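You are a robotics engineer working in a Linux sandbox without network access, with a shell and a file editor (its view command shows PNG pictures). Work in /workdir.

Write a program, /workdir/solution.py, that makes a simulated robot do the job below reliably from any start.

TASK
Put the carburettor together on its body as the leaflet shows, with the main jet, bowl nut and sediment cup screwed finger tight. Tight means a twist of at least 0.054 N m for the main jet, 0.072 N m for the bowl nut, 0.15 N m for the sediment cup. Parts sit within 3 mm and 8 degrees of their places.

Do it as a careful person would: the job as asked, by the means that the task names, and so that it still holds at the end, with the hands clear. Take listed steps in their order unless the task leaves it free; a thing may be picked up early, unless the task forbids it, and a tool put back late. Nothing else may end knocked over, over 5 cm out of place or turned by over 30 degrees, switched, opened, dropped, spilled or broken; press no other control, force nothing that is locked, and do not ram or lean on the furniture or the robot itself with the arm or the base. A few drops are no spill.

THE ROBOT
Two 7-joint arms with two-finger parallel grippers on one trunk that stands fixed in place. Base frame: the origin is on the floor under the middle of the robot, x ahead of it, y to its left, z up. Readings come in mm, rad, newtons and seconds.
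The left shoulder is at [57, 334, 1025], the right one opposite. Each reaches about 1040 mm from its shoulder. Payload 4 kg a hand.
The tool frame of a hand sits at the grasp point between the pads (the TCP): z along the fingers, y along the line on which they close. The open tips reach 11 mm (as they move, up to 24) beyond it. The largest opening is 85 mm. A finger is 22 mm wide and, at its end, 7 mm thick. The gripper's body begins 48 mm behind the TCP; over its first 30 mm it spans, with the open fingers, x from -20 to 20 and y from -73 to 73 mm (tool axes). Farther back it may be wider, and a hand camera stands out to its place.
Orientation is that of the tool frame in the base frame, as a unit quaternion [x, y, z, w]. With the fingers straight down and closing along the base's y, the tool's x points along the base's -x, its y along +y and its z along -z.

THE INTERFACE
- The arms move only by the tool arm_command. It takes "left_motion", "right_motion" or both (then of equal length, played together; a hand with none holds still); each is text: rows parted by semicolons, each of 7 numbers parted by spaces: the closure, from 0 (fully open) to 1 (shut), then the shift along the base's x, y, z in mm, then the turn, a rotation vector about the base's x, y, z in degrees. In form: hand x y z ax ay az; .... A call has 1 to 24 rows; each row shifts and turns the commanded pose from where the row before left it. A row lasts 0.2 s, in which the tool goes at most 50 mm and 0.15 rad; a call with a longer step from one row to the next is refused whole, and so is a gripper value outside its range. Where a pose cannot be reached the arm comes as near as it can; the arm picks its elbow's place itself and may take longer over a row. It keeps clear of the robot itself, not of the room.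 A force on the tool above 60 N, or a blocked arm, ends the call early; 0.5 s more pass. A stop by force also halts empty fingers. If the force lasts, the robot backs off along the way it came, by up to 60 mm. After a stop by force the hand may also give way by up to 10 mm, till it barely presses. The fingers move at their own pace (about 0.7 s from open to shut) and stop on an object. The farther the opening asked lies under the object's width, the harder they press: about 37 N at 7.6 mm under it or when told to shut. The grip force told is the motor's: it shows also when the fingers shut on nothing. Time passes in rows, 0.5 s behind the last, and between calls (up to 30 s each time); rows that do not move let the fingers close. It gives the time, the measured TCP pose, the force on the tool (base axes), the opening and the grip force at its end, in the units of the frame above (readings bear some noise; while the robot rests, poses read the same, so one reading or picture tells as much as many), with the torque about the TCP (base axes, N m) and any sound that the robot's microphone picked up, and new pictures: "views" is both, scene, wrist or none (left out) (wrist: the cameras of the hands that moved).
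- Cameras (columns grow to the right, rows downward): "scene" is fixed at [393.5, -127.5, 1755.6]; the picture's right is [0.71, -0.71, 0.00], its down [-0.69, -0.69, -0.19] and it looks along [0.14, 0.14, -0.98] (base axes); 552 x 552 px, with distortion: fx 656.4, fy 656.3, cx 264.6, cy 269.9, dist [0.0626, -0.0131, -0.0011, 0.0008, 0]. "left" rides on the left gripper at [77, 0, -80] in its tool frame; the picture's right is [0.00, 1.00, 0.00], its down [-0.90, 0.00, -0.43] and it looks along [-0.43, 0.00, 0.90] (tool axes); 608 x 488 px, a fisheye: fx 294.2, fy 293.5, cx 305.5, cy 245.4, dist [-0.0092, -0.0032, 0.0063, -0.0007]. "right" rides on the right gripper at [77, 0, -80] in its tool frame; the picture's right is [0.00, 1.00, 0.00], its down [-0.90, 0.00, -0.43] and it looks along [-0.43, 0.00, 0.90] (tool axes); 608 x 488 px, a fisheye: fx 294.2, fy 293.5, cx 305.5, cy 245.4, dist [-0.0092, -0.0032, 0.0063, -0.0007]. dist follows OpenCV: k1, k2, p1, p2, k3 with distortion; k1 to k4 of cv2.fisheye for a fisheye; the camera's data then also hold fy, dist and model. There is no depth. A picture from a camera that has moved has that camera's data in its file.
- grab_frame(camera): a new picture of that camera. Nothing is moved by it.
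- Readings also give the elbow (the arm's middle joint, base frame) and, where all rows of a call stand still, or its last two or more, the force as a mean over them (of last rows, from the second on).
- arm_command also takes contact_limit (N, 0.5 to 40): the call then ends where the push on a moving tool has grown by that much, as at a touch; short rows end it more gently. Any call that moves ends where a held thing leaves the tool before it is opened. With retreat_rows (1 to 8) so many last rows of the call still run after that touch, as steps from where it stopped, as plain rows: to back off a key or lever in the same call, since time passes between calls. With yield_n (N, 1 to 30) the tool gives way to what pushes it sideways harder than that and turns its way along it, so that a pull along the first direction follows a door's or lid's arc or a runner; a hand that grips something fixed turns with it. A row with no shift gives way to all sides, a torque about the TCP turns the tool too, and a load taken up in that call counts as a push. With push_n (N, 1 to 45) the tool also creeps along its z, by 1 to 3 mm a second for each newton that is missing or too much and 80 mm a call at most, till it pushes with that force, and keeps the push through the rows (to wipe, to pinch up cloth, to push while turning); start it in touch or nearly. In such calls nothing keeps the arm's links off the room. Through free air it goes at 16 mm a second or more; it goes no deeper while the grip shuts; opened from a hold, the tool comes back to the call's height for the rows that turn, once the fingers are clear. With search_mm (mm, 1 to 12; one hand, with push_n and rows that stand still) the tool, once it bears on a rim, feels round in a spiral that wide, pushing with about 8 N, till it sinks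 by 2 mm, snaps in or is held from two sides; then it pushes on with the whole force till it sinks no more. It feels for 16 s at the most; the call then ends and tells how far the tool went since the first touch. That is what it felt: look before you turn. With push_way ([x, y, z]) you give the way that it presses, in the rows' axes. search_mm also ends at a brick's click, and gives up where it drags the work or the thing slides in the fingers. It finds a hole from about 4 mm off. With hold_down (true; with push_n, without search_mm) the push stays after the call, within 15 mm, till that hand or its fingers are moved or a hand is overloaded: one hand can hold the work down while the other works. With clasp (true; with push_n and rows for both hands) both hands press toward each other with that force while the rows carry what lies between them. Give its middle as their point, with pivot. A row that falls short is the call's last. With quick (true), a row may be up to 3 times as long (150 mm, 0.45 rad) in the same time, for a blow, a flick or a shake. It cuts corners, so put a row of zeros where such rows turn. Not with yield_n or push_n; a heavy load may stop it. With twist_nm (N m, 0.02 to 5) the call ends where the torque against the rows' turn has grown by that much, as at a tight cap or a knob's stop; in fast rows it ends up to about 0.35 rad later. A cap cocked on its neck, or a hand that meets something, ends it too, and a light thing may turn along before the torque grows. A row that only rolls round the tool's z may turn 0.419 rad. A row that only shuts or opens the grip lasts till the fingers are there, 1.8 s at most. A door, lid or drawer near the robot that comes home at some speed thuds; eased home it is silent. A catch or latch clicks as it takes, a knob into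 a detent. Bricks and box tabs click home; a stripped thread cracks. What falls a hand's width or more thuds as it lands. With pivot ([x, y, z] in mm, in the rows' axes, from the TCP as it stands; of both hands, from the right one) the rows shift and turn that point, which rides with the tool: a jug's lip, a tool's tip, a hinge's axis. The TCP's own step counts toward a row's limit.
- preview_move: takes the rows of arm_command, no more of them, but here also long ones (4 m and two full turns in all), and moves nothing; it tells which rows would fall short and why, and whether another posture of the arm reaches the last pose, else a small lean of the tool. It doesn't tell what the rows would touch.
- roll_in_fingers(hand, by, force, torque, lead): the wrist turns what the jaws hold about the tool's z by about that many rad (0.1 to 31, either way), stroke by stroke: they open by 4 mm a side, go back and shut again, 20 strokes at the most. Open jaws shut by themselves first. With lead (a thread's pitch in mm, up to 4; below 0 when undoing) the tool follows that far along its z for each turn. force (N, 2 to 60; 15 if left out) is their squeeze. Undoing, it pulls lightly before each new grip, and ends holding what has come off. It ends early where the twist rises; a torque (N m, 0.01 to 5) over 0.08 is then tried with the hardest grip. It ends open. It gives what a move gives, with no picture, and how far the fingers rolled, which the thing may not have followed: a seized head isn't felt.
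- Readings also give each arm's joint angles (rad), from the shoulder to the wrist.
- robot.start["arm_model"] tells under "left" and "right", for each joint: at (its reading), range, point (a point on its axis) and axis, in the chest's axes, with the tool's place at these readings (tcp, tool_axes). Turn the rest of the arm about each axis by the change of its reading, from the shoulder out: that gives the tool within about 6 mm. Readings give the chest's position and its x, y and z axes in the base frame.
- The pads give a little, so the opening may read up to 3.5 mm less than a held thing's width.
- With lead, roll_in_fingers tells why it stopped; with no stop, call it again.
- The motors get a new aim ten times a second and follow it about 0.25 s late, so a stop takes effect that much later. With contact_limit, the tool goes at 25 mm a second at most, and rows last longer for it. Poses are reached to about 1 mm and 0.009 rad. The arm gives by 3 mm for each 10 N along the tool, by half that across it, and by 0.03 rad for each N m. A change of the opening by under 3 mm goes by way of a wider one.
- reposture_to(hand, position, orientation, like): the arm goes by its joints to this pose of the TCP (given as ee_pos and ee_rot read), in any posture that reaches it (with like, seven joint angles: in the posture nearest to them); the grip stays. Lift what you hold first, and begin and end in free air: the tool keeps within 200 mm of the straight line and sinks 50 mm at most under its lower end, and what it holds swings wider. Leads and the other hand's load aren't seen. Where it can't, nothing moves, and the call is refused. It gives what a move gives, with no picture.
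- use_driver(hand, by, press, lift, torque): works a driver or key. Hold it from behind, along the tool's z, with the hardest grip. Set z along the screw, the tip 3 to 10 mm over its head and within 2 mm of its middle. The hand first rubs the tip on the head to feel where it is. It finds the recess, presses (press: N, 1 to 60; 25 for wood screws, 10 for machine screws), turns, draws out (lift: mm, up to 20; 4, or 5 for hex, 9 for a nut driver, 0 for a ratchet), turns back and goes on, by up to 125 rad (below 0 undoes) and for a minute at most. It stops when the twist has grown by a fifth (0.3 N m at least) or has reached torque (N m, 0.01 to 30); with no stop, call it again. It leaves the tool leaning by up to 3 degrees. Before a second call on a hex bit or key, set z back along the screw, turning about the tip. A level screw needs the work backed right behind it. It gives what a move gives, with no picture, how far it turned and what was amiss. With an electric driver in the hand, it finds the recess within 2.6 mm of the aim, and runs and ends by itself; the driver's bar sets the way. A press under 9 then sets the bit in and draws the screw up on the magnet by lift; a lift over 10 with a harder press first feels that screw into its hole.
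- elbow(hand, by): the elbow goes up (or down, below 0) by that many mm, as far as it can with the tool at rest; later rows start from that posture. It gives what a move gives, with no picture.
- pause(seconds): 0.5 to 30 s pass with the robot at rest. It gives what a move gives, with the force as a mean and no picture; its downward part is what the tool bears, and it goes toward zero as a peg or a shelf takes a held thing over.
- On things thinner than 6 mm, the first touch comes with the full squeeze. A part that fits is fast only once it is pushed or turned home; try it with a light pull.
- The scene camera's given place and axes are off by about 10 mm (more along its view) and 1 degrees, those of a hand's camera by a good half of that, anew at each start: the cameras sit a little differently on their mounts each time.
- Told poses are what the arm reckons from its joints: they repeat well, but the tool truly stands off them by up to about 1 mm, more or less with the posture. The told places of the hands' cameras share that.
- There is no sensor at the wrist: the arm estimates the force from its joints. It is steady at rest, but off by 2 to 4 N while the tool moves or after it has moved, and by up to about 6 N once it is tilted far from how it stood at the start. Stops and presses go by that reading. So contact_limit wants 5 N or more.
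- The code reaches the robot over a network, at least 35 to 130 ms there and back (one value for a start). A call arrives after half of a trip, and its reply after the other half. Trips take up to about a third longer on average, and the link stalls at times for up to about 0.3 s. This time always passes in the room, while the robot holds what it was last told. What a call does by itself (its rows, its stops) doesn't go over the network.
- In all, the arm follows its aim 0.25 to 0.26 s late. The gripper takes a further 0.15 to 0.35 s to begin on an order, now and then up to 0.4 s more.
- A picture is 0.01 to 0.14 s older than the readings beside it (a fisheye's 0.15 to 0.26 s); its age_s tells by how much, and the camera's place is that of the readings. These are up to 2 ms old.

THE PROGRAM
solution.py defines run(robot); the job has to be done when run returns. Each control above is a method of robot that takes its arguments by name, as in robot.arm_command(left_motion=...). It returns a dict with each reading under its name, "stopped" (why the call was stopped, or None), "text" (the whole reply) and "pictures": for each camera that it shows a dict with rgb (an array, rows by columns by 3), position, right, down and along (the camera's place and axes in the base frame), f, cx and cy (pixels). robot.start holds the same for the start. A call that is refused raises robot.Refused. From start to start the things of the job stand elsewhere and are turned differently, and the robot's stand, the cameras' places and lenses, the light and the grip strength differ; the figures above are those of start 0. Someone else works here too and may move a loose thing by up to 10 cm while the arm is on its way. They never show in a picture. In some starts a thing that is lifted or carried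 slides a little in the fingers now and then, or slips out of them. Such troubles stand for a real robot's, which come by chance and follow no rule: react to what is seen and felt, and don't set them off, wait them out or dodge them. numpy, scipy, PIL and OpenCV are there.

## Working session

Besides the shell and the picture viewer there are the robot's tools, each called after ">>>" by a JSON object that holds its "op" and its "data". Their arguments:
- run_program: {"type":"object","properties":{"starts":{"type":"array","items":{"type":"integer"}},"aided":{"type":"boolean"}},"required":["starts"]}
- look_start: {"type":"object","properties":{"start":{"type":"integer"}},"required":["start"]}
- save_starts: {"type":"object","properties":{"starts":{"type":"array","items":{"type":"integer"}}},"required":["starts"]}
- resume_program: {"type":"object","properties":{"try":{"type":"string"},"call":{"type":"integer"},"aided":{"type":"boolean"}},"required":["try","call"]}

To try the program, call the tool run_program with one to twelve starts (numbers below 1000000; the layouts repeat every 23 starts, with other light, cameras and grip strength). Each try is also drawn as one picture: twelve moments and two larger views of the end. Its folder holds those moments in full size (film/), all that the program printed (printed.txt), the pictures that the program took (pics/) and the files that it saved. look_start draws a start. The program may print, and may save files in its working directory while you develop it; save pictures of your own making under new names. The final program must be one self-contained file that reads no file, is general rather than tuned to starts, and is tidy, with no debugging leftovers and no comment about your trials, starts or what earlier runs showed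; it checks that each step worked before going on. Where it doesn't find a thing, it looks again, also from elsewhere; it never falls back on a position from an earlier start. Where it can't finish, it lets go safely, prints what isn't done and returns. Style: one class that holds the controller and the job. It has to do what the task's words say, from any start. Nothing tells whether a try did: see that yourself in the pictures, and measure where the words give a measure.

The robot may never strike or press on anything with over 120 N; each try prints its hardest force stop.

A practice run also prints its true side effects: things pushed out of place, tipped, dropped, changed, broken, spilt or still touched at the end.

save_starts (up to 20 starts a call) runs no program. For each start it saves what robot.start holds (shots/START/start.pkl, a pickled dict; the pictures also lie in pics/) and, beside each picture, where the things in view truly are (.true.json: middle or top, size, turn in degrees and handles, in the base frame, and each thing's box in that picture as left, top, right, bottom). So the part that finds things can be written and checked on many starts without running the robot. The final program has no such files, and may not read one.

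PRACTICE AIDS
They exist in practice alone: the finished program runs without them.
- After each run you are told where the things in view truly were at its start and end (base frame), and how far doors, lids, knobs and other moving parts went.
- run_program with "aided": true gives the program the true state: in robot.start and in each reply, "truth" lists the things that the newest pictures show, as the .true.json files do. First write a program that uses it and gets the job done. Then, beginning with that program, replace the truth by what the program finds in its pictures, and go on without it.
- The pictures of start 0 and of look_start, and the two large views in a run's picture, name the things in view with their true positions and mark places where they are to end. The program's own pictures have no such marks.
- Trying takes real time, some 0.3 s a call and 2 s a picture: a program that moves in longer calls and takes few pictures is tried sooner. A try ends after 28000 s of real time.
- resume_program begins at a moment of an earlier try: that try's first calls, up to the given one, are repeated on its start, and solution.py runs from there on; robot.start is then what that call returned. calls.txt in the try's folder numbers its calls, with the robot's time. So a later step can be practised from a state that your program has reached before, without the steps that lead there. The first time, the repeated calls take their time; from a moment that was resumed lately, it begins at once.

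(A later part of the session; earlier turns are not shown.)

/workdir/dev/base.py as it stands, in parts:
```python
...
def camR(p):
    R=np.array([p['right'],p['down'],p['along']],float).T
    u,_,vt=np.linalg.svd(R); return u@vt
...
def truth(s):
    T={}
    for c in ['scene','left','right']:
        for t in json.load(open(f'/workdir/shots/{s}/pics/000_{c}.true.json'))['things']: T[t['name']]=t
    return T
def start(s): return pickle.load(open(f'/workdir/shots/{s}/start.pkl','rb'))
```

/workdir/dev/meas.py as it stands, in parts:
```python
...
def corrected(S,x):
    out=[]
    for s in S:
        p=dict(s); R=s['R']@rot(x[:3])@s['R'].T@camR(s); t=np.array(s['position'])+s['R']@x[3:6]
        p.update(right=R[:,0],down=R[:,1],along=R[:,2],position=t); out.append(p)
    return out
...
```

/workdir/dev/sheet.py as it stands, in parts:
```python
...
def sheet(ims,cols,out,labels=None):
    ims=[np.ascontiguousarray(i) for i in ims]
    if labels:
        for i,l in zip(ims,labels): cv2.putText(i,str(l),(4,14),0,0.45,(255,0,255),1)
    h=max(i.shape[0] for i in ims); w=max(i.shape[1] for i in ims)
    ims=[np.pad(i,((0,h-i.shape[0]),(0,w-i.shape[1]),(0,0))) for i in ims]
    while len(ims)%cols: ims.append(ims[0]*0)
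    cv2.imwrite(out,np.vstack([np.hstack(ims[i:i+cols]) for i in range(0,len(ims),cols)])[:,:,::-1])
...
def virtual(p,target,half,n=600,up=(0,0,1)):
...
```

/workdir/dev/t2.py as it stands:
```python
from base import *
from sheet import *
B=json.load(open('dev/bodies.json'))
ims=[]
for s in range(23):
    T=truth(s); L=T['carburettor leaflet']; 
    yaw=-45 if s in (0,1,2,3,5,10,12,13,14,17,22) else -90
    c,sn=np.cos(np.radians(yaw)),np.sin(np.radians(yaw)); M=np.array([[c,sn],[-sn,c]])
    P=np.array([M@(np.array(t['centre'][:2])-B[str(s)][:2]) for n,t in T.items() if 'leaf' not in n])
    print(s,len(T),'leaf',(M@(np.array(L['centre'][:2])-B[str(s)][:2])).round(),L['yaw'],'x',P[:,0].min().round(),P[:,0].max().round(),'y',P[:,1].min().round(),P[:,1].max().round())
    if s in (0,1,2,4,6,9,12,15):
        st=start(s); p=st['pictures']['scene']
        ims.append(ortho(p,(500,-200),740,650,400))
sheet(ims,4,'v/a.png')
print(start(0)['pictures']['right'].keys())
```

View /workdir/v/a.png

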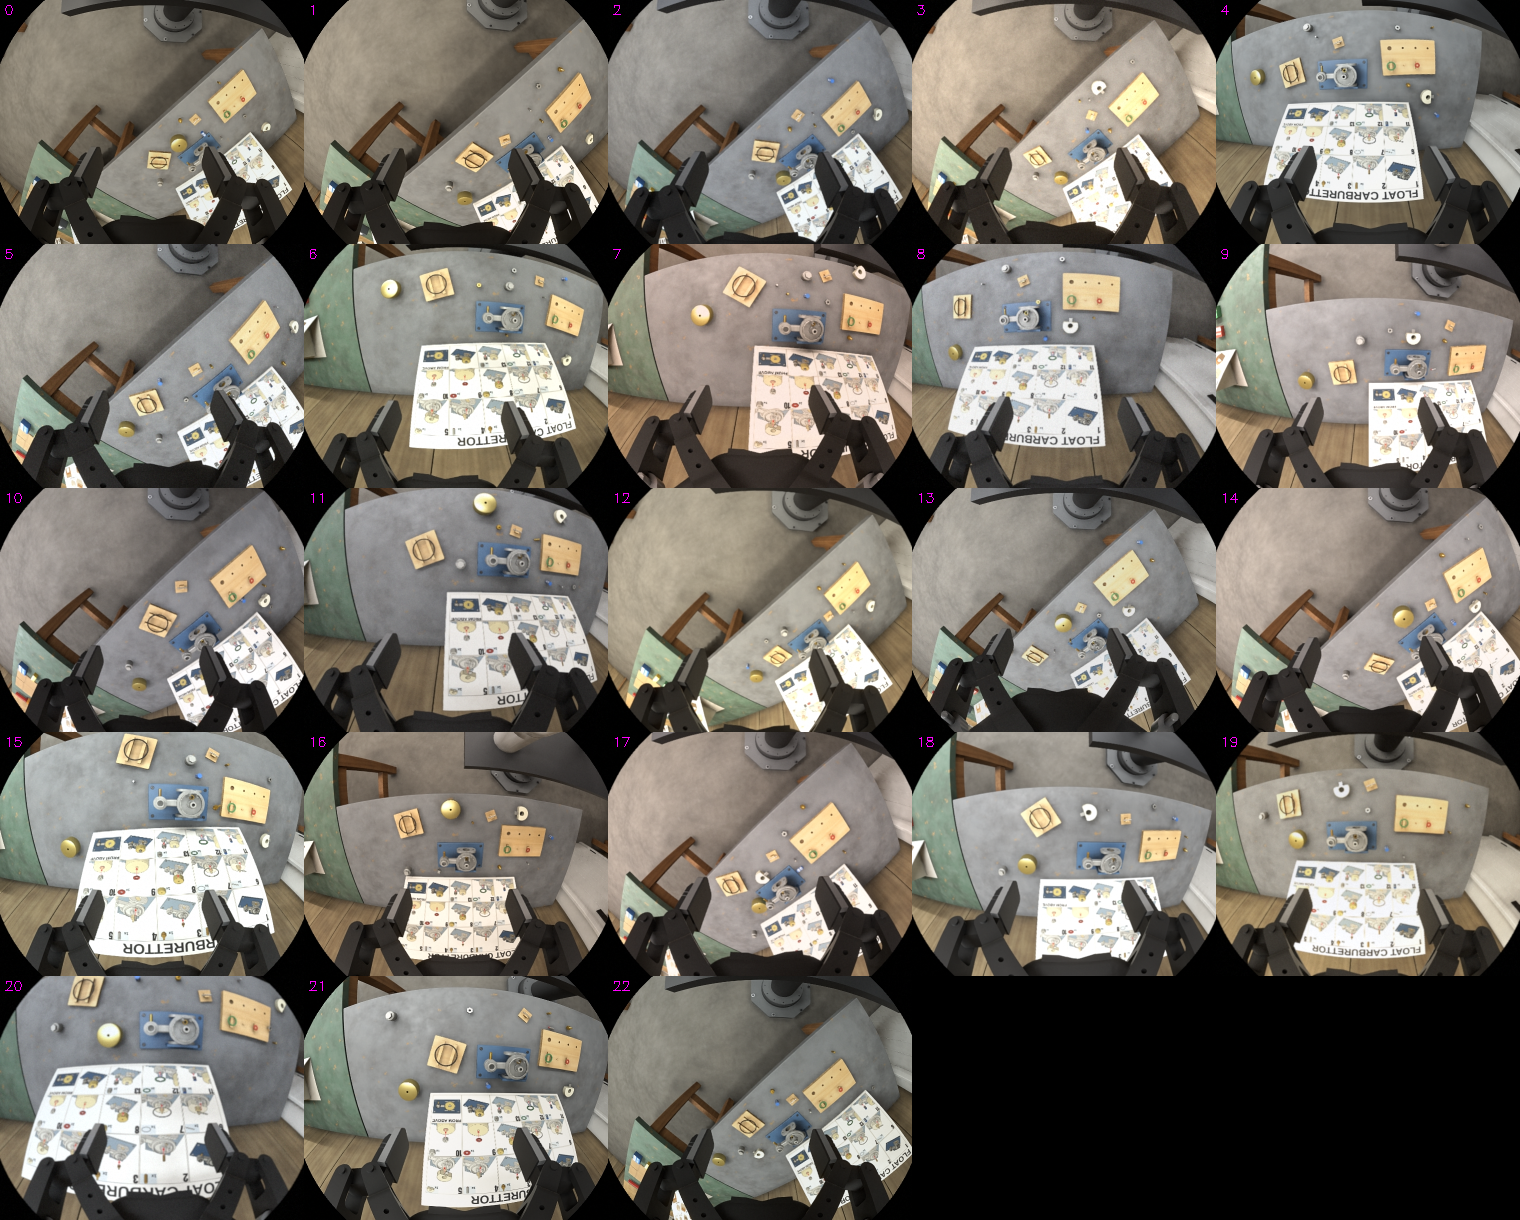

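```bash
cd /workdir; python dev/t2.py
```

```text
0 15 leaf [ 57. 201.] -44.0 x -227.0 277.0 y -163.0 148.0Traceback (most recent call last):
  File "/workdir/dev/t2.py", line 6, in <module>
    T=truth(s); L=T['carburettor leaflet'];
                  ~^^^^^^^^^^^^^^^^^^^^^^^
KeyError: 'carburettor leaflet'
```

View /workdir/v/a.png

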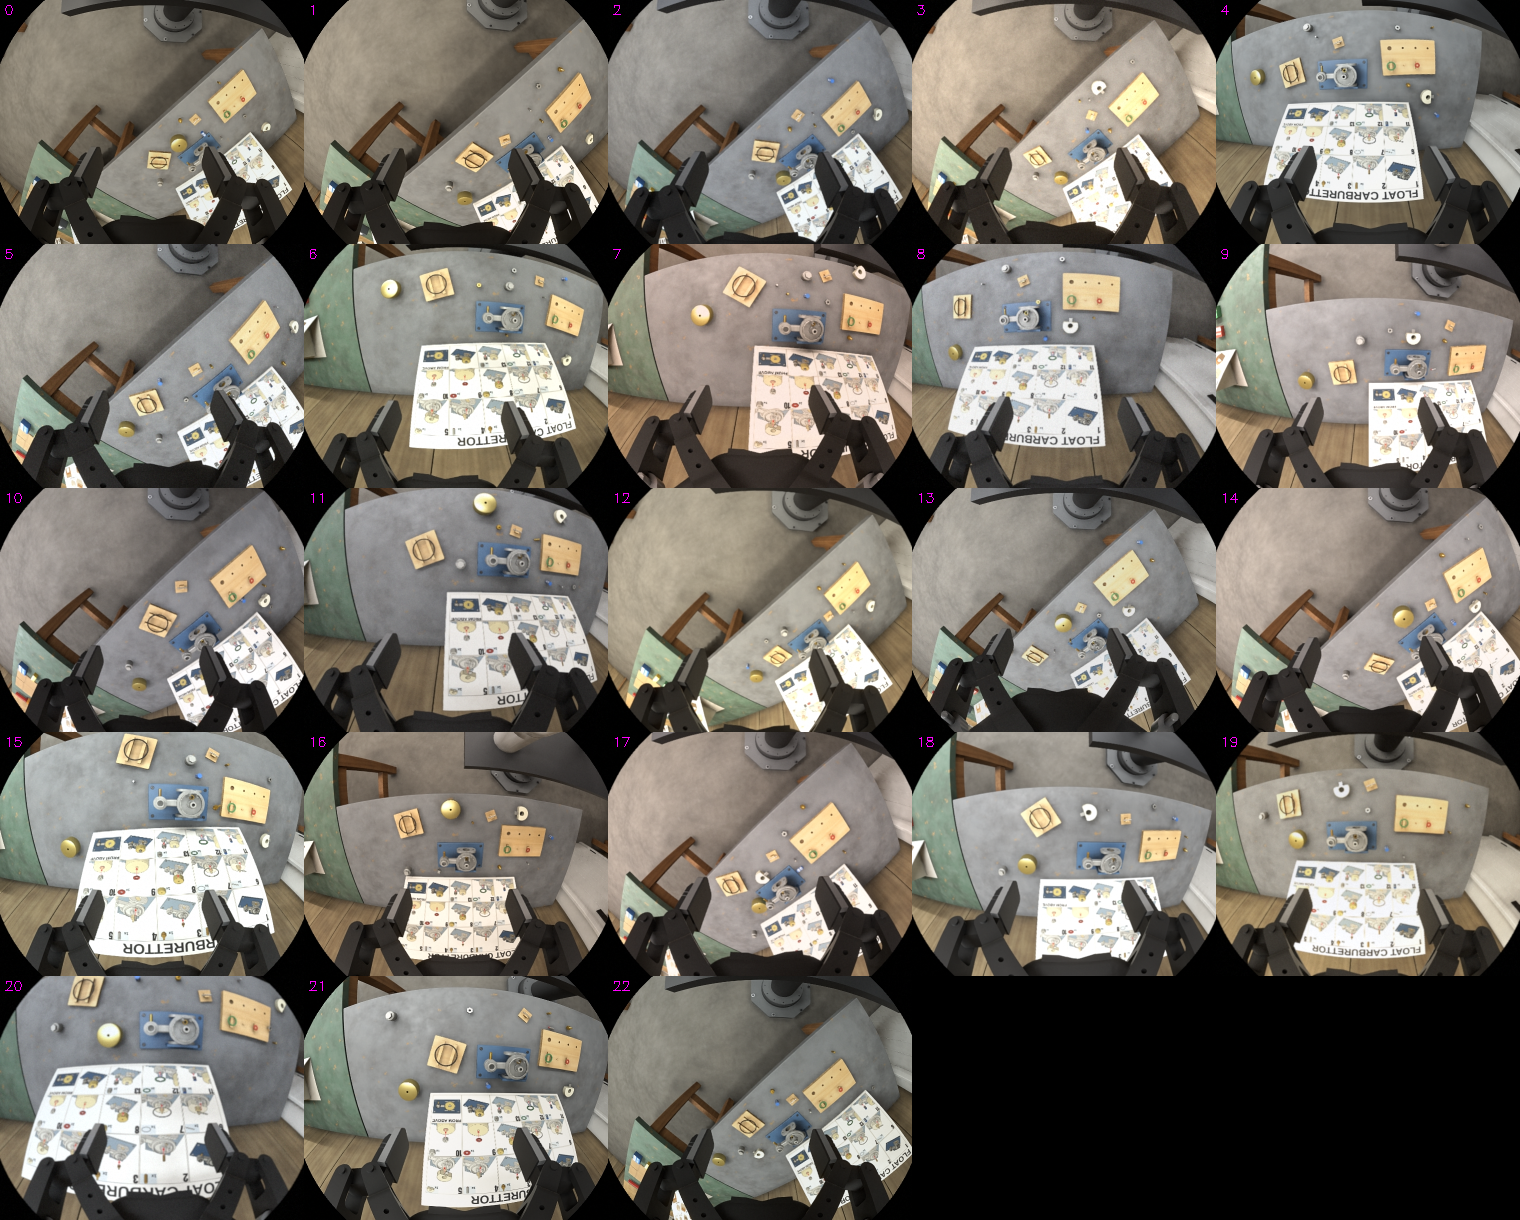

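```bash
cd /workdir; sed -i "s/L=T\['carburettor leaflet'\]; /L=T.get('carburettor leaflet',dict(centre=[0,0,0],yaw=0))/" dev/t2.py; sed -i "s/^B=json.*/B=json.load(open('dev\/bodies.json')); B['0']=[692,-45]; B['8']=[407,-570]; B['19']=[456,-270]/" dev/t2.py; python dev/t2.py
```

```text
0 15 leaf [-52. 242.] -44.0 x -336.0 168.0 y -122.0 189.0
1 15 leaf [-572. -457.] 0 x -262.0 270.0 y -158.0 192.0
2 16 leaf [ -1. 186.] -45.0 x -317.0 192.0 y -155.0 80.0
3 14 leaf [-521. -457.] 0 x -315.0 257.0 y -174.0 23.0
4 16 leaf [ -2. 188.] -90.0 x -684.0 328.0 y -163.0 210.0
5 16 leaf [ 16. 160.] -49.0 x -359.0 328.0 y -164.0 109.0
6 15 leaf [ 31. 177.] -87.0 x -297.0 332.0 y -169.0 131.0
7 16 leaf [-79. 168.] -93.0 x -684.0 270.0 y -190.0 211.0
8 16 leaf [  0. 187.] -90.0 x -682.0 310.0 y -177.0 209.0
9 16 leaf [-81. 168.] -90.0 x -338.0 356.0 y -167.0 62.0
10 16 leaf [-523. -455.] 0 x -684.0 303.0 y -155.0 281.0
11 16 leaf [-49. 194.] -90.0 x -684.0 218.0 y -162.0 211.0
12 16 leaf [ 48. 177.] -42.0 x -683.0 288.0 y -150.0 210.0
13 14 leaf [-522. -454.] 0 x -357.0 280.0 y -182.0 10.0
14 16 leaf [-521. -464.] 0 x -683.0 314.0 y -182.0 202.0
15 16 leaf [ 20. 162.] -87.0 x -309.0 317.0 y -140.0 115.0
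16 16 leaf [ -2. 188.] -90.0 x -684.0 192.0 y -158.0 210.0
17 16 leaf [-522. -456.] 0 x -683.0 264.0 y -160.0 280.0
18 16 leaf [-12. 178.] -90.0 x -347.0 324.0 y -176.0 44.0
19 16 leaf [-99. 239.] -91.0 x -781.0 213.0 y -105.0 260.0
20 16 leaf [112. 180.] -90.0 x -684.0 300.0 y -171.0 209.0
21 16 leaf [ -2. 189.] -90.0 x -684.0 304.0 y -161.0 281.0
22 16 leaf [-118.  182.] -43.0 x -360.0 316.0 y -165.0 99.0
dict_keys(['position', 'right', 'down', 'along', 'f', 'cx', 'cy', 'fy', 'dist', 'model', 'age_s', 'rgb'])
```

View /workdir/v/a.png

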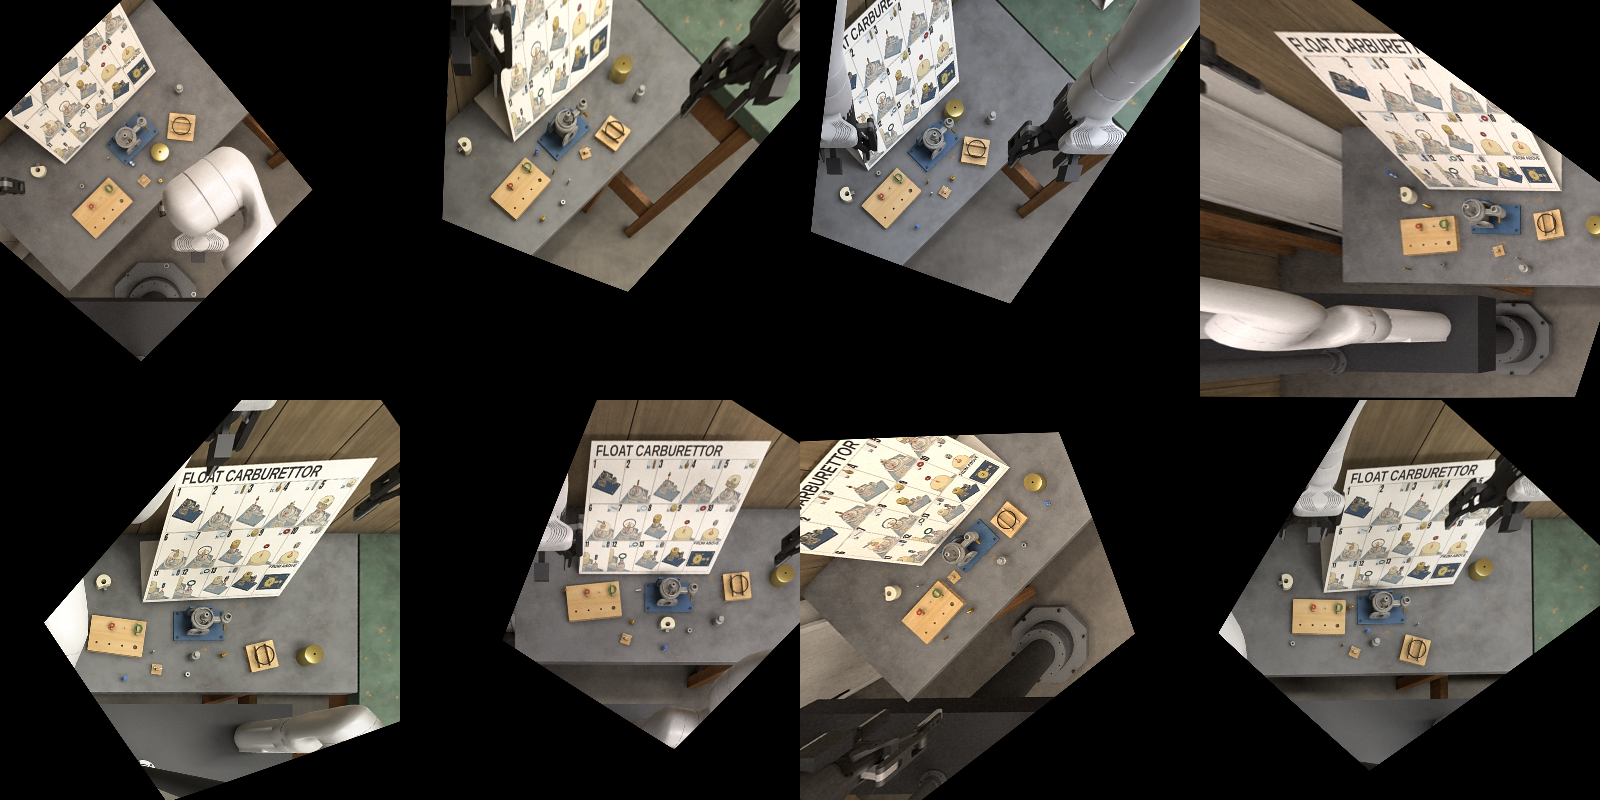

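```bash
cd /workdir; cat > dev/t2.py <<'E'
from base import *
np.set_printoptions(precision=3,suppress=True,linewidth=160)
st=start(0); print([k for k in st]); m=st['arm_model']['right']
for k in m: print(k,np.array(m[k]).tolist())
for s in range(23): print(start(s)['chest position'],start(s)['left_ee_pos'],start(s)['right_ee_pos'],end=' | ')
print()
for r in ('004_start18','005_start15','005_start9'):
    S=pickle.load(open(f'runs/{r}/shots.pkl','rb'))
    print(S[0]['position'],S[0]['right'])
    D=np.array([s['P']-(s['position']-camR(s)@np.array([[0,1,0],[-.9027,0,-.4303],[-.4303,0,.9027]])@[76.95,0,-79.85]) for s in S])
    print(r,len(S),D.mean(0),D.std(0))
E
python dev/t2.py; cat runs/022_start18/calls.txt | tail -3; ls runs/022_start18
```

```text
['stopped', 'text', 'time_s', 'left_ee_pos', 'left_ee_rot', 'left_wrist_force', 'left_ft_torque', 'left_finger_gap', 'left_finger_force', 'left_joint angles', 'left_elbow', 'right_ee_pos', 'right_ee_rot', 'right_wrist_force', 'right_ft_torque', 'right_finger_gap', 'right_finger_force', 'right_joint angles', 'right_elbow', 'chest position', 'chest axes', 'pictures', 'arm_model']
at [-0.0836, 0.29601, -0.7086, 1.39853, 0.19129, 1.51547, 2.52898]
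range [[-3.05433, 3.05433], [-2.19911, 2.19911], [-3.05433, 3.05433], [0.03491, 2.53073], [-3.05433, 3.05433], [-2.04204, 2.04204], [-3.05433, 3.05433]]
point [[60.0, -330.0, -128.4], [59.6, -335.4, 0.0], [120.2, -346.8, 201.2], [177.8, -346.8, 403.7], [344.4, -221.8, 393.6], [430.8, -160.7, 387.8], [430.8, -160.5, 220.4]]
axis [[0.0, 0.0, 1.0], [0.0834, 0.9965, 0.0], [-0.2907, 0.0243, -0.9565], [-0.5569, 0.8086, 0.1899], [-0.8164, -0.575, 0.0543], [-0.5758, 0.8176, 0.0001], [-0.0007, -0.0006, 1.0]]
slides [False, False, False, False, False, False, False]
tcp [430.9, -160.4, 78.3]
tool_axes [[-1.0, -0.0011, -0.0007], [-0.0011, 1.0, 0.0006], [0.0007, 0.0006, -1.0]]
[-0.0, 0.1, 1024.6] [477.9, 258.8, 1086.6] [431.0, -160.4, 1103.1] | [0.1, 0.1, 1024.9] [509.8, 187.3, 1047.5] [516.7, -291.5, 1011.5] | [-0.0, 0.1, 1024.8] [470.7, 272.0, 1042.7] [442.8, -123.0, 1077.6] | [0.2, -0.3, 1024.9] [420.7, 185.4, 1084.5] [435.9, -145.9, 1119.2] | [0.1, -0.1, 1025.0] [375.2, -27.4, 991.6] [425.6, -439.0, 1121.3] | [-0.0, 0.1, 1024.6] [514.2, 176.8, 1026.4] [522.3, -249.6, 1016.0] | [0.1, 0.0, 1024.8] [542.1, 39.1, 1095.4] [447.0, -309.5, 1107.0] | [-0.0, -0.2, 1024.7] [376.3, -7.1, 1020.6] [413.0, -631.9, 1056.0] | [-0.0, 0.1, 1024.8] [375.2, -30.1, 1050.1] [435.1, -452.8, 1116.8] | [0.0, -0.2, 1024.9] [376.0, -17.4, 1116.0] [397.0, -546.2, 1096.6] | [-0.2, -0.1, 1025.0] [452.7, 300.2, 1036.3] [511.1, -185.3, 1035.4] | [0.1, 0.0, 1024.9] [454.3, -73.4, 1041.1] [441.7, -609.4, 1065.1] | [-0.2, -0.1, 1025.0] [518.8, 162.9, 1033.0] [445.9, -309.7, 1108.6] | [-0.1, 0.2, 1024.7] [436.0, 146.4, 1089.7] [433.3, -154.0, 1102.4] | [0.2, 0.0, 1024.8] [464.6, 281.0, 1077.5] [493.2, -228.0, 1040.1] | [0.0, 0.0, 1024.9] [513.3, 178.2, 1013.4] [509.8, -187.6, 1040.7] | [0.1, -0.2, 1024.9] [376.1, -6.2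, 1097.9] [325.6, -482.3, 1112.7] | [-0.3, 0.0, 1024.7] [418.0, 191.9, 1070.9] [445.5, -114.6, 1064.8] | [0.1, 0.1, 1024.7] [373.0, -48.0, 1094.2] [383.1, -531.8, 1070.3] | [-0.0, -0.1, 1024.7] [471.9, 269.6, 1025.1] [442.0, -124.6, 1105.6] | [0.0, 0.1, 1024.8] [453.9, -73.3, 1047.4] [492.4, -568.0, 1021.5] | [-0.1, -0.0, 1024.9] [455.8, -63.4, 1121.4] [454.5, -599.6, 1058.8] | [0.2, 0.0, 1024.9] [432.6, 156.2, 1078.7] [435.0, -149.4, 1085.9] | 
[ 556.8 -409.7 1078.8] [-0.004 -1.     0.003]
004_start18 28 [0.193 0.477 0.693] [0.159 0.143 0.184]
[ 451.6 -227.  1009.8] [-1.     0.003  0.003]
005_start15 10 [-0.426 -0.07   0.619] [0.16  0.127 0.164]
[ 450.5 -487.6 1008.7] [-1.     0.003  0.002]
005_start9 15 [-0.22   0.638  0.868] [0.251 0.182 0.215]
585 1040.5 s roll_in_fingers
586 1041.6 s pause
587 1041.7 s grab_frame
calls.txt
film
film.png
log.txt
pics
printed.txt
shots.pkl
solution.py
```

```bash
cd /workdir; cat > dev/t2.py <<'E'
from sheet import *
C=pickle.load(open('dev/C18.pkl','rb')); print([(i,c['tag']) for i,c in enumerate(C)])
ims=[virtual(C[i],(505,-425,775),95,500)[0] for i in (1,4,7,10,13,16)]
sheet(ims,3,'v/a.png')
E
python dev/t2.py
```

```text
[(0, 'grip 0.00'), (1, 'ring 0'), (2, 'ring 45'), (3, 'ring 90'), (4, 'ring 135'), (5, 'ring2 90'), (6, 'ring2 45'), (7, 'ring2 0'), (8, 'ring2 -45'), (9, 'ring2 -90'), (10, 'ring2 -135'), (11, 'tilt -90 20'), (12, 'tilt -90 -20'), (13, 'tilt 0 20'), (14, 'tilt 0 -20'), (15, 'tilt 90 20'), (16, 'tilt 90 -20'), (17, 'tilt 150 -25'), (18, 'tilt 150 0')]
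```

View /workdir/v/a.png

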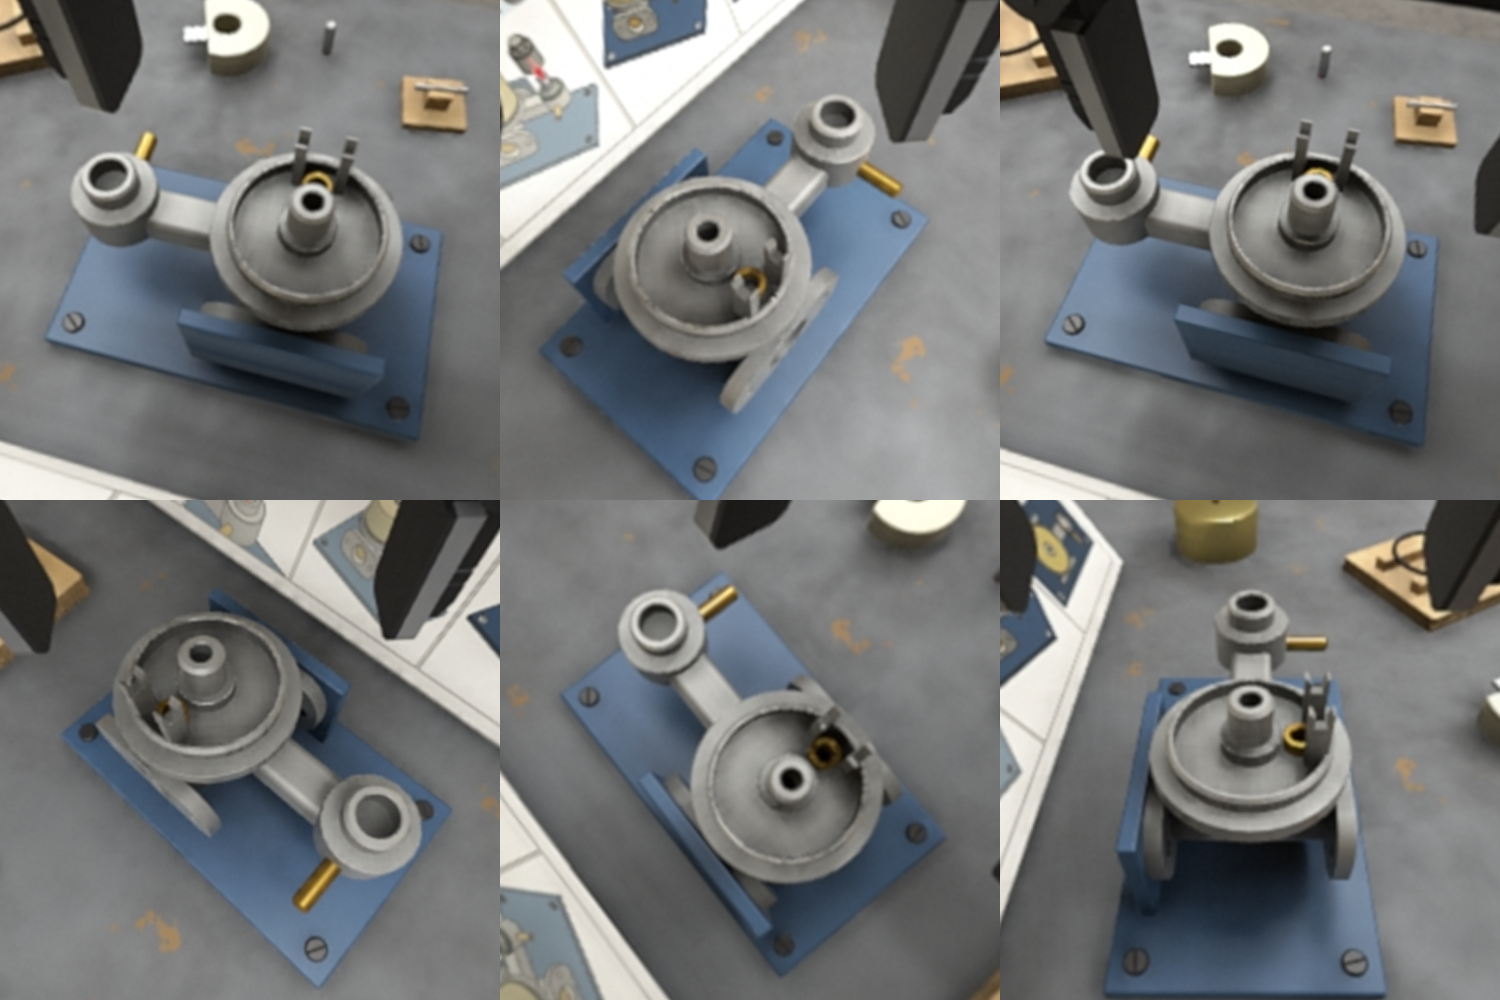

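```bash
cd /workdir; cat > dev/t2.py <<'E'
from sheet import *
ims=[]
for s in (0,10,12,8,4,21):
    st=start(s); ims.append(st['pictures']['left']['rgb']); print(s,st['left_ee_pos'],st['left_elbow'],[(n,t['centre'],t['size']) for n,t in truth(s).items() if t['centre'][2]>880])
sheet(ims,3,'v/a.png')
E
python dev/t2.py
```

```text
0 [477.9, 258.8, 1086.6] [232.0, 455.1, 1388.1] []Traceback (most recent call last):
  File "/workdir/dev/t2.py", line 4, in <module>
    st=start(s); ims.append(st['pictures']['left']['rgb']); print(s,st['left_ee_pos'],st['left_elbow'],[(n,t['centre'],t['size']) for n,t in truth(s).items() if t['centre'][2]>880])
                                                                                                                       ~^^^^^^^^
KeyError: 'size'
```

View /workdir/v/a.png

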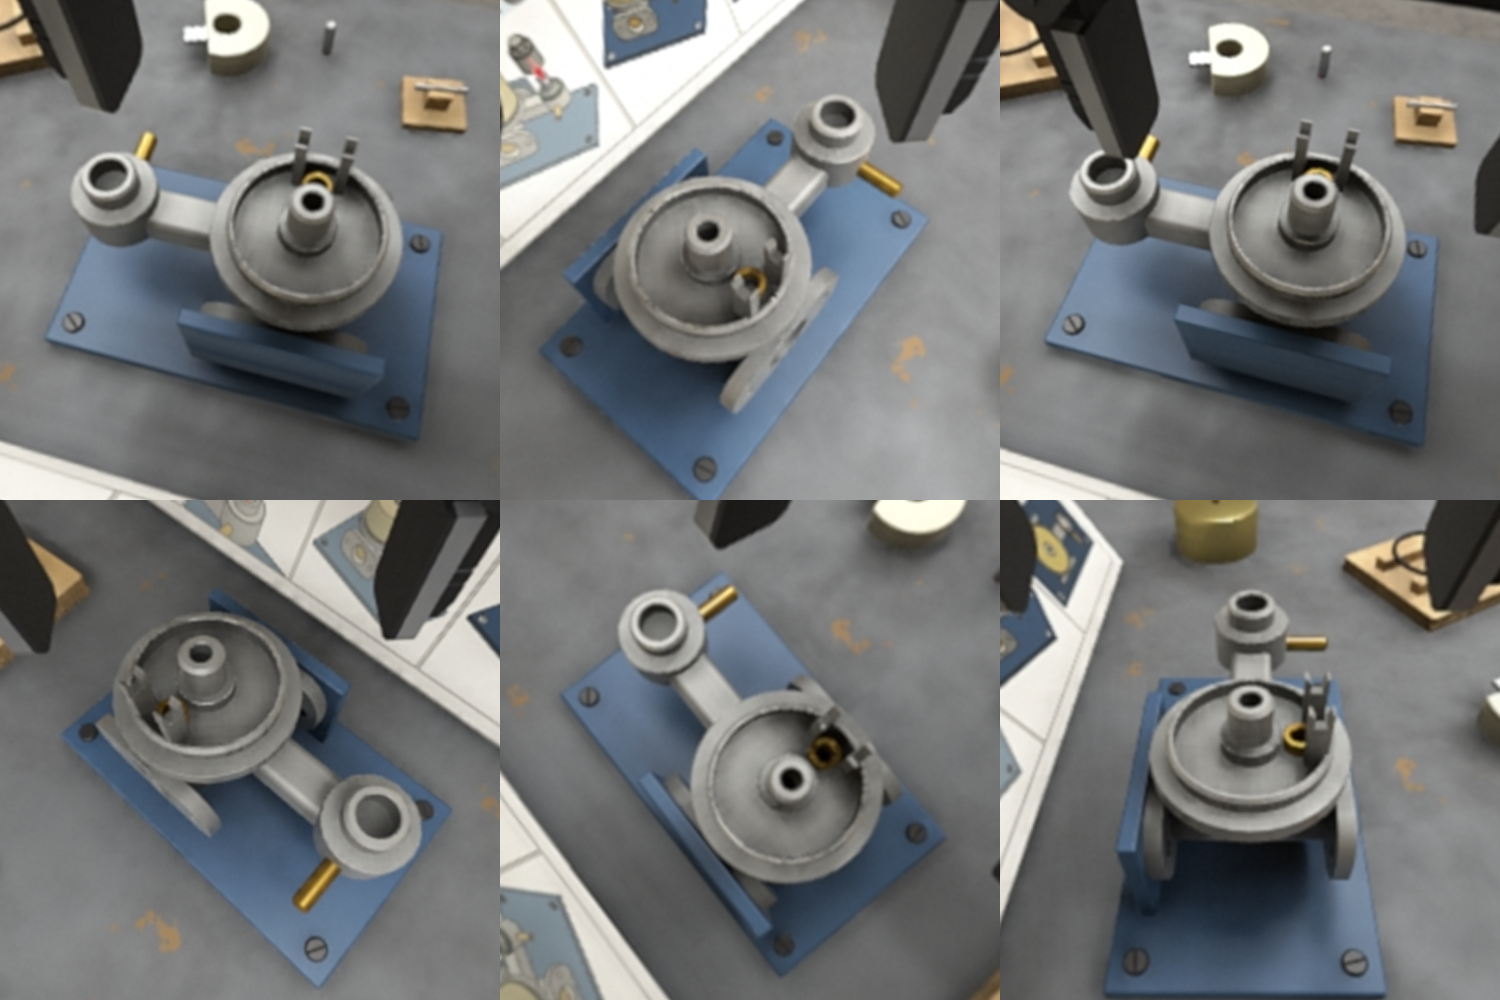

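```bash
cd /workdir; cat > dev/t2.py <<'E'
from sheet import *
ims=[]
for s in (0,10,12,8,4,21):
    st=start(s); ims.append(st['pictures']['left']['rgb']); print(s,st['left_ee_pos'],st['left_elbow'],[(n,t.get('centre')) for n,t in truth(s).items() if t.get('centre',[0,0,999])[2]>880])
sheet(ims,3,'v/a.png')
E
python dev/t2.py
```

```text
0 [477.9, 258.8, 1086.6] [232.0, 455.1, 1388.1] []
10 [452.7, 300.2, 1036.3] [163.0, 388.8, 1429.1] [('door lever', [357.0, 585.0, 1021.0]), ('light switch rocker', [662.0, 379.0, 1243.0])]
12 [518.8, 162.9, 1033.0] [256.9, 329.0, 1397.1] [('door lever', [357.0, 514.0, 1021.0])]
8 [375.2, -30.1, 1050.1] [176.1, 207.8, 1409.9] [('door lever', [616.0, 112.0, 1021.0])]
4 [375.2, -27.4, 991.6] [185.9, 200.9, 1405.0] [('door lever', [616.0, 162.0, 1021.0])]
21 [455.8, -63.4, 1121.4] [238.1, 153.1, 1363.0] [('light switch rocker', [736.0, -150.0, 1243.0]), ('door lever', [666.0, 211.0, 1021.0])]
```

View /workdir/v/a.png

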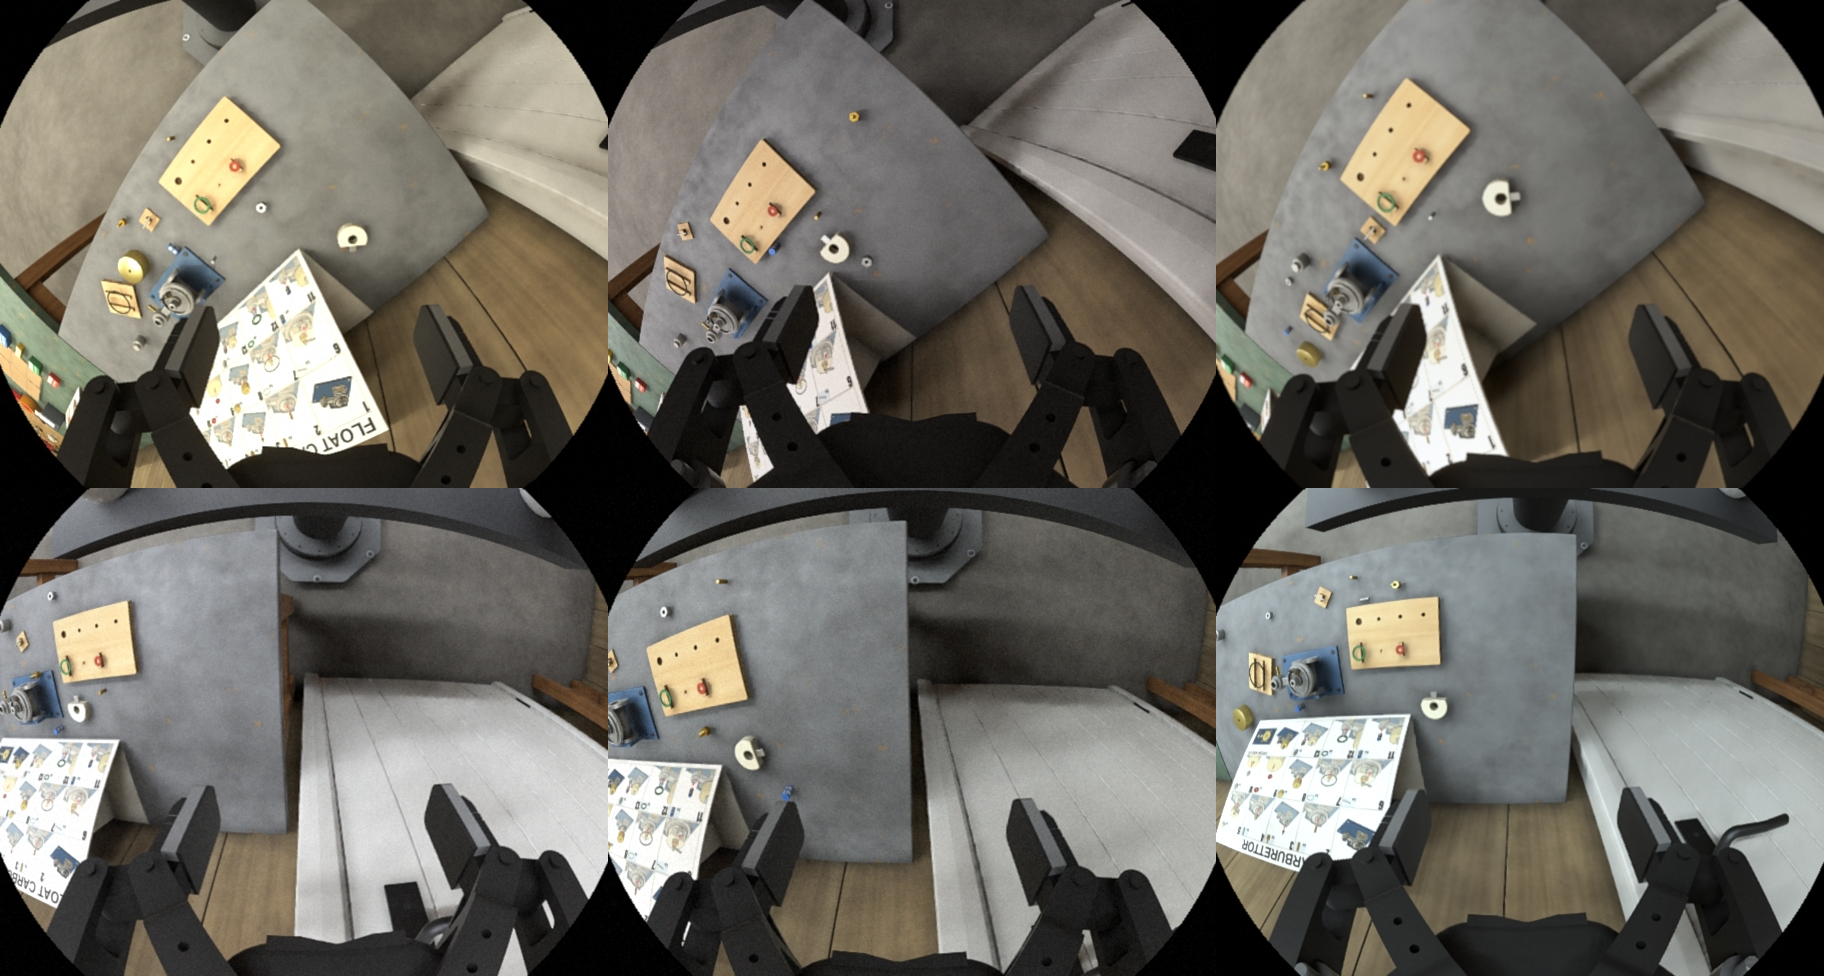

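```bash
mkdir -p /workdir/src; cd /workdir/src; cat > a_geometry.py <<'E'
"""Puts a float carburettor together with the right hand and its camera.

Every thing on the table is a model of simple prisms. The models are found in the pictures by
their edges and colours, and they also tell where the hand has room. Lengths are in mm and
angles in degrees. A model's z axis points up as it sits in the finished carburettor.
"""
from types import SimpleNamespace as Record

import cv2
import numpy as np
from scipy.spatial.transform import Rotation

X, Y, Z = np.eye(3)


def unit(vectors):
    return vectors / (np.linalg.norm(vectors, axis=-1, keepdims=True) + 1e-12)


def wrap(angle):
    return (angle + 180) % 360 - 180


def bearing(vector):
    return np.degrees(np.arctan2(vector[1], vector[0]))


def turn(degrees):
    """The matrix of a rotation vector."""
    return Rotation.from_rotvec(degrees, degrees=True).as_matrix()


def turn_between(start, end):
    return Rotation.from_matrix(end @ start.T).as_rotvec(degrees=True)


def hand_axes(heading, lean):
    """Tool axes: the camera is on the heading's side, and the fingers lean toward it."""
    return turn(heading * Z) @ turn(-lean * Y) @ np.diag([1., -1., -1.])


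def grid(*spans, step):
    """Offsets that reach so far to both sides along each axis."""
    ticks = [np.arange(-(span // step), span // step + 1) * step for span in spans]
    return np.stack(np.meshgrid(*ticks), -1).reshape(-1, len(spans))


def prism(outline, low, high, material, taper=1., bore=0.):
    """An upright prism over a convex outline, its top scaled by taper, with a round bore."""
    middle = outline.mean(0)
    spokes = outline - middle
    return Record(material=material, bore=bore, middle=middle,
                  bottom=np.c_[outline, np.full(len(outline), low)],
                  top=np.c_[middle + taper * spokes, np.full(len(outline), high)])


def circle(radius, at=(0, 0), sides=36):
    angles = (np.arange(sides) + .5) * 2 * np.pi / sides
    return radius * np.c_[np.cos(angles), np.sin(angles)] + at


def disc(radius, low, high, material, at=(0, 0), **shape):
    return prism(circle(radius, at), low, high, material, **shape)


def hexagon(across, low, high, material, **shape):
    return prism(circle(across / np.sqrt(3), sides=6), low, high, material, **shape)


def block(left, right, front, back, low, high, material):
    return prism(np.array([[left, front], [right, front], [right, back], [left, back]], float),
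                 low, high, material)


def model(*solids, step=.7):
    """Samples of the solids' edges and faces, and the planes that bound each solid."""
    edges, faces, hulls = [], [], []

    def shares(length):
        count = max(1, round(length / step))
        return (np.arange(count)[:, None] + .5) / count

    def add_edge(start, end, one, other):
        length = np.linalg.norm(end - start)
        along = shares(length)
        edges.extend([*point, *(end - start) / length, *one, *other, length / len(along)]
                     for point in start + along * (end - start))

    def add_face(a, b, c, d, normal, material):
        width = np.linalg.norm(b - a + c - d) / 2
        height = np.linalg.norm(d - a + c - b) / 2
        u, v = shares(width / 2), shares(height / 2)[:, None]
        points = ((1 - v) * (a + u * (b - a)) + v * (d + u * (c - d))).reshape(-1, 3)
        faces.extend([*point, *normal, material, width * height / len(points)] for point in points)

    for solid in solids:
        bottom, top, sides = solid.bottom, solid.top, len(solid.top)
        normals = unit(np.cross(np.roll(bottom, -1, 0) - bottom, top - bottom))
        if solid.bore < .6 * np.linalg.norm(top[0, :2] - solid.middle):
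            reaches = np.r_[(normals * top).sum(1), top[0, 2], -bottom[0, 2]]
            hulls.append((np.vstack([normals, Z, -Z]), reaches))
        for i in range(sides):
            add_face(bottom[i - 1], bottom[i], top[i], top[i - 1], normals[i - 1], solid.material)
            add_edge(bottom[i], top[i], normals[i - 1], normals[i])
        for rim, facing in (top, Z), (bottom, -Z):
            centre = np.r_[solid.middle, rim[0, 2]]
            inner = centre + solid.bore * unit(rim - centre)
            for i in range(sides):
                add_edge(rim[i - 1], rim[i], normals[i - 1], facing)
                add_face(rim[i - 1], rim[i], inner[i], inner[i - 1], facing, solid.material)
            mouth = np.c_[circle(solid.bore, solid.middle), np.full(36, rim[0, 2])]
            for i in range(36 if solid.bore else 0):
                add_edge(mouth[i - 1], mouth[i], facing, -facing * .5)
    return Record(edges=np.array(edges), faces=np.array(faces), hulls=hulls)


def placed(shape, origin, axes=np.eye(3)):
    return Record(shape=shape, origin=np.array(origin, float), axes=axes)


def in_world(thing, points):
    return np.asarray(points) @ thing.axes.T + thing.origin


def in_thing(thing, points):
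    return (np.asarray(points) - thing.origin) @ thing.axes
E
cd /workdir; cat > dev/t2.py <<'E'
from sheet import *
S=pickle.load(open('runs/005_start18/shots.pkl','rb')); from meas import corrected,X18
S=corrected(S,X18); print([(i,s['tag']) for i,s in enumerate(S)])
E
python dev/t2.py
```

```text
[(0, 'float needle'), (1, 'float needle'), (2, 'float needle'), (3, 'float needle'), (4, 'float needle'), (5, 'float'), (6, 'float'), (7, 'float'), (8, 'float'), (9, 'float'), (10, 'bowl seal'), (11, 'bowl seal'), (12, 'bowl seal'), (13, 'bowl seal'), (14, 'bowl seal'), (15, 'float bowl'), (16, 'float bowl'), (17, 'float bowl'), (18, 'float bowl'), (19, 'float bowl'), (20, 'sediment cup'), (21, 'sediment cup'), (22, 'sediment cup'), (23, 'sediment cup'), (24, 'sediment cup'), (25, 'hinge pin'), (26, 'hinge pin'), (27, 'hinge pin'), (28, 'hinge pin'), (29, 'hinge pin'), (30, 'bowl nut'), (31, 'bowl nut'), (32, 'bowl nut'), (33, 'bowl nut'), (34, 'bowl nut'), (35, 'cup seal'), (36, 'cup seal'), (37, 'cup seal'), (38, 'cup seal'), (39, 'cup seal'), (40, 'fibre washer'), (41, 'fibre washer'), (42, 'fibre washer'), (43, 'fibre washer'), (44, 'fibre washer'), (45, 'fuel strainer'), (46, 'fuel strainer'), (47, 'fuel strainer'), (48, 'fuel strainer'), (49, 'fuel strainer'), (50, 'emulsion tube'), (51, 'emulsion tube'), (52, 'emulsion tube'), (53, 'emulsion tube'), (54, 'emulsion tube'), (55, 'main jet'), (56, 'main jet'), (57, 'main jet'), (58, 'main jet'), (59, 'main jet')]
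```

```bash
cd /workdir; cat > dev/t2.py <<'E'
from sheet import *
S=pickle.load(open('runs/005_start18/shots.pkl','rb')); from meas import corrected,X18
S=corrected(S,X18); T=truth(18); ims=[]
for i in range(0,60,5):
  for j in (1,3):
    s=S[i+j]; t=T[s['tag']]; half=max(18,max(t['size'])*0.62)
    if s['tag'] in('bowl seal',): half=62
    if s['tag'] in('hinge pin','cup seal','fibre washer'): half=28
    ims.append(virtual(s,t['centre'],half,260)[0])
sheet(ims,6,'v/a.png')
E
python dev/t2.py && echo ok
```

```text
ok
```

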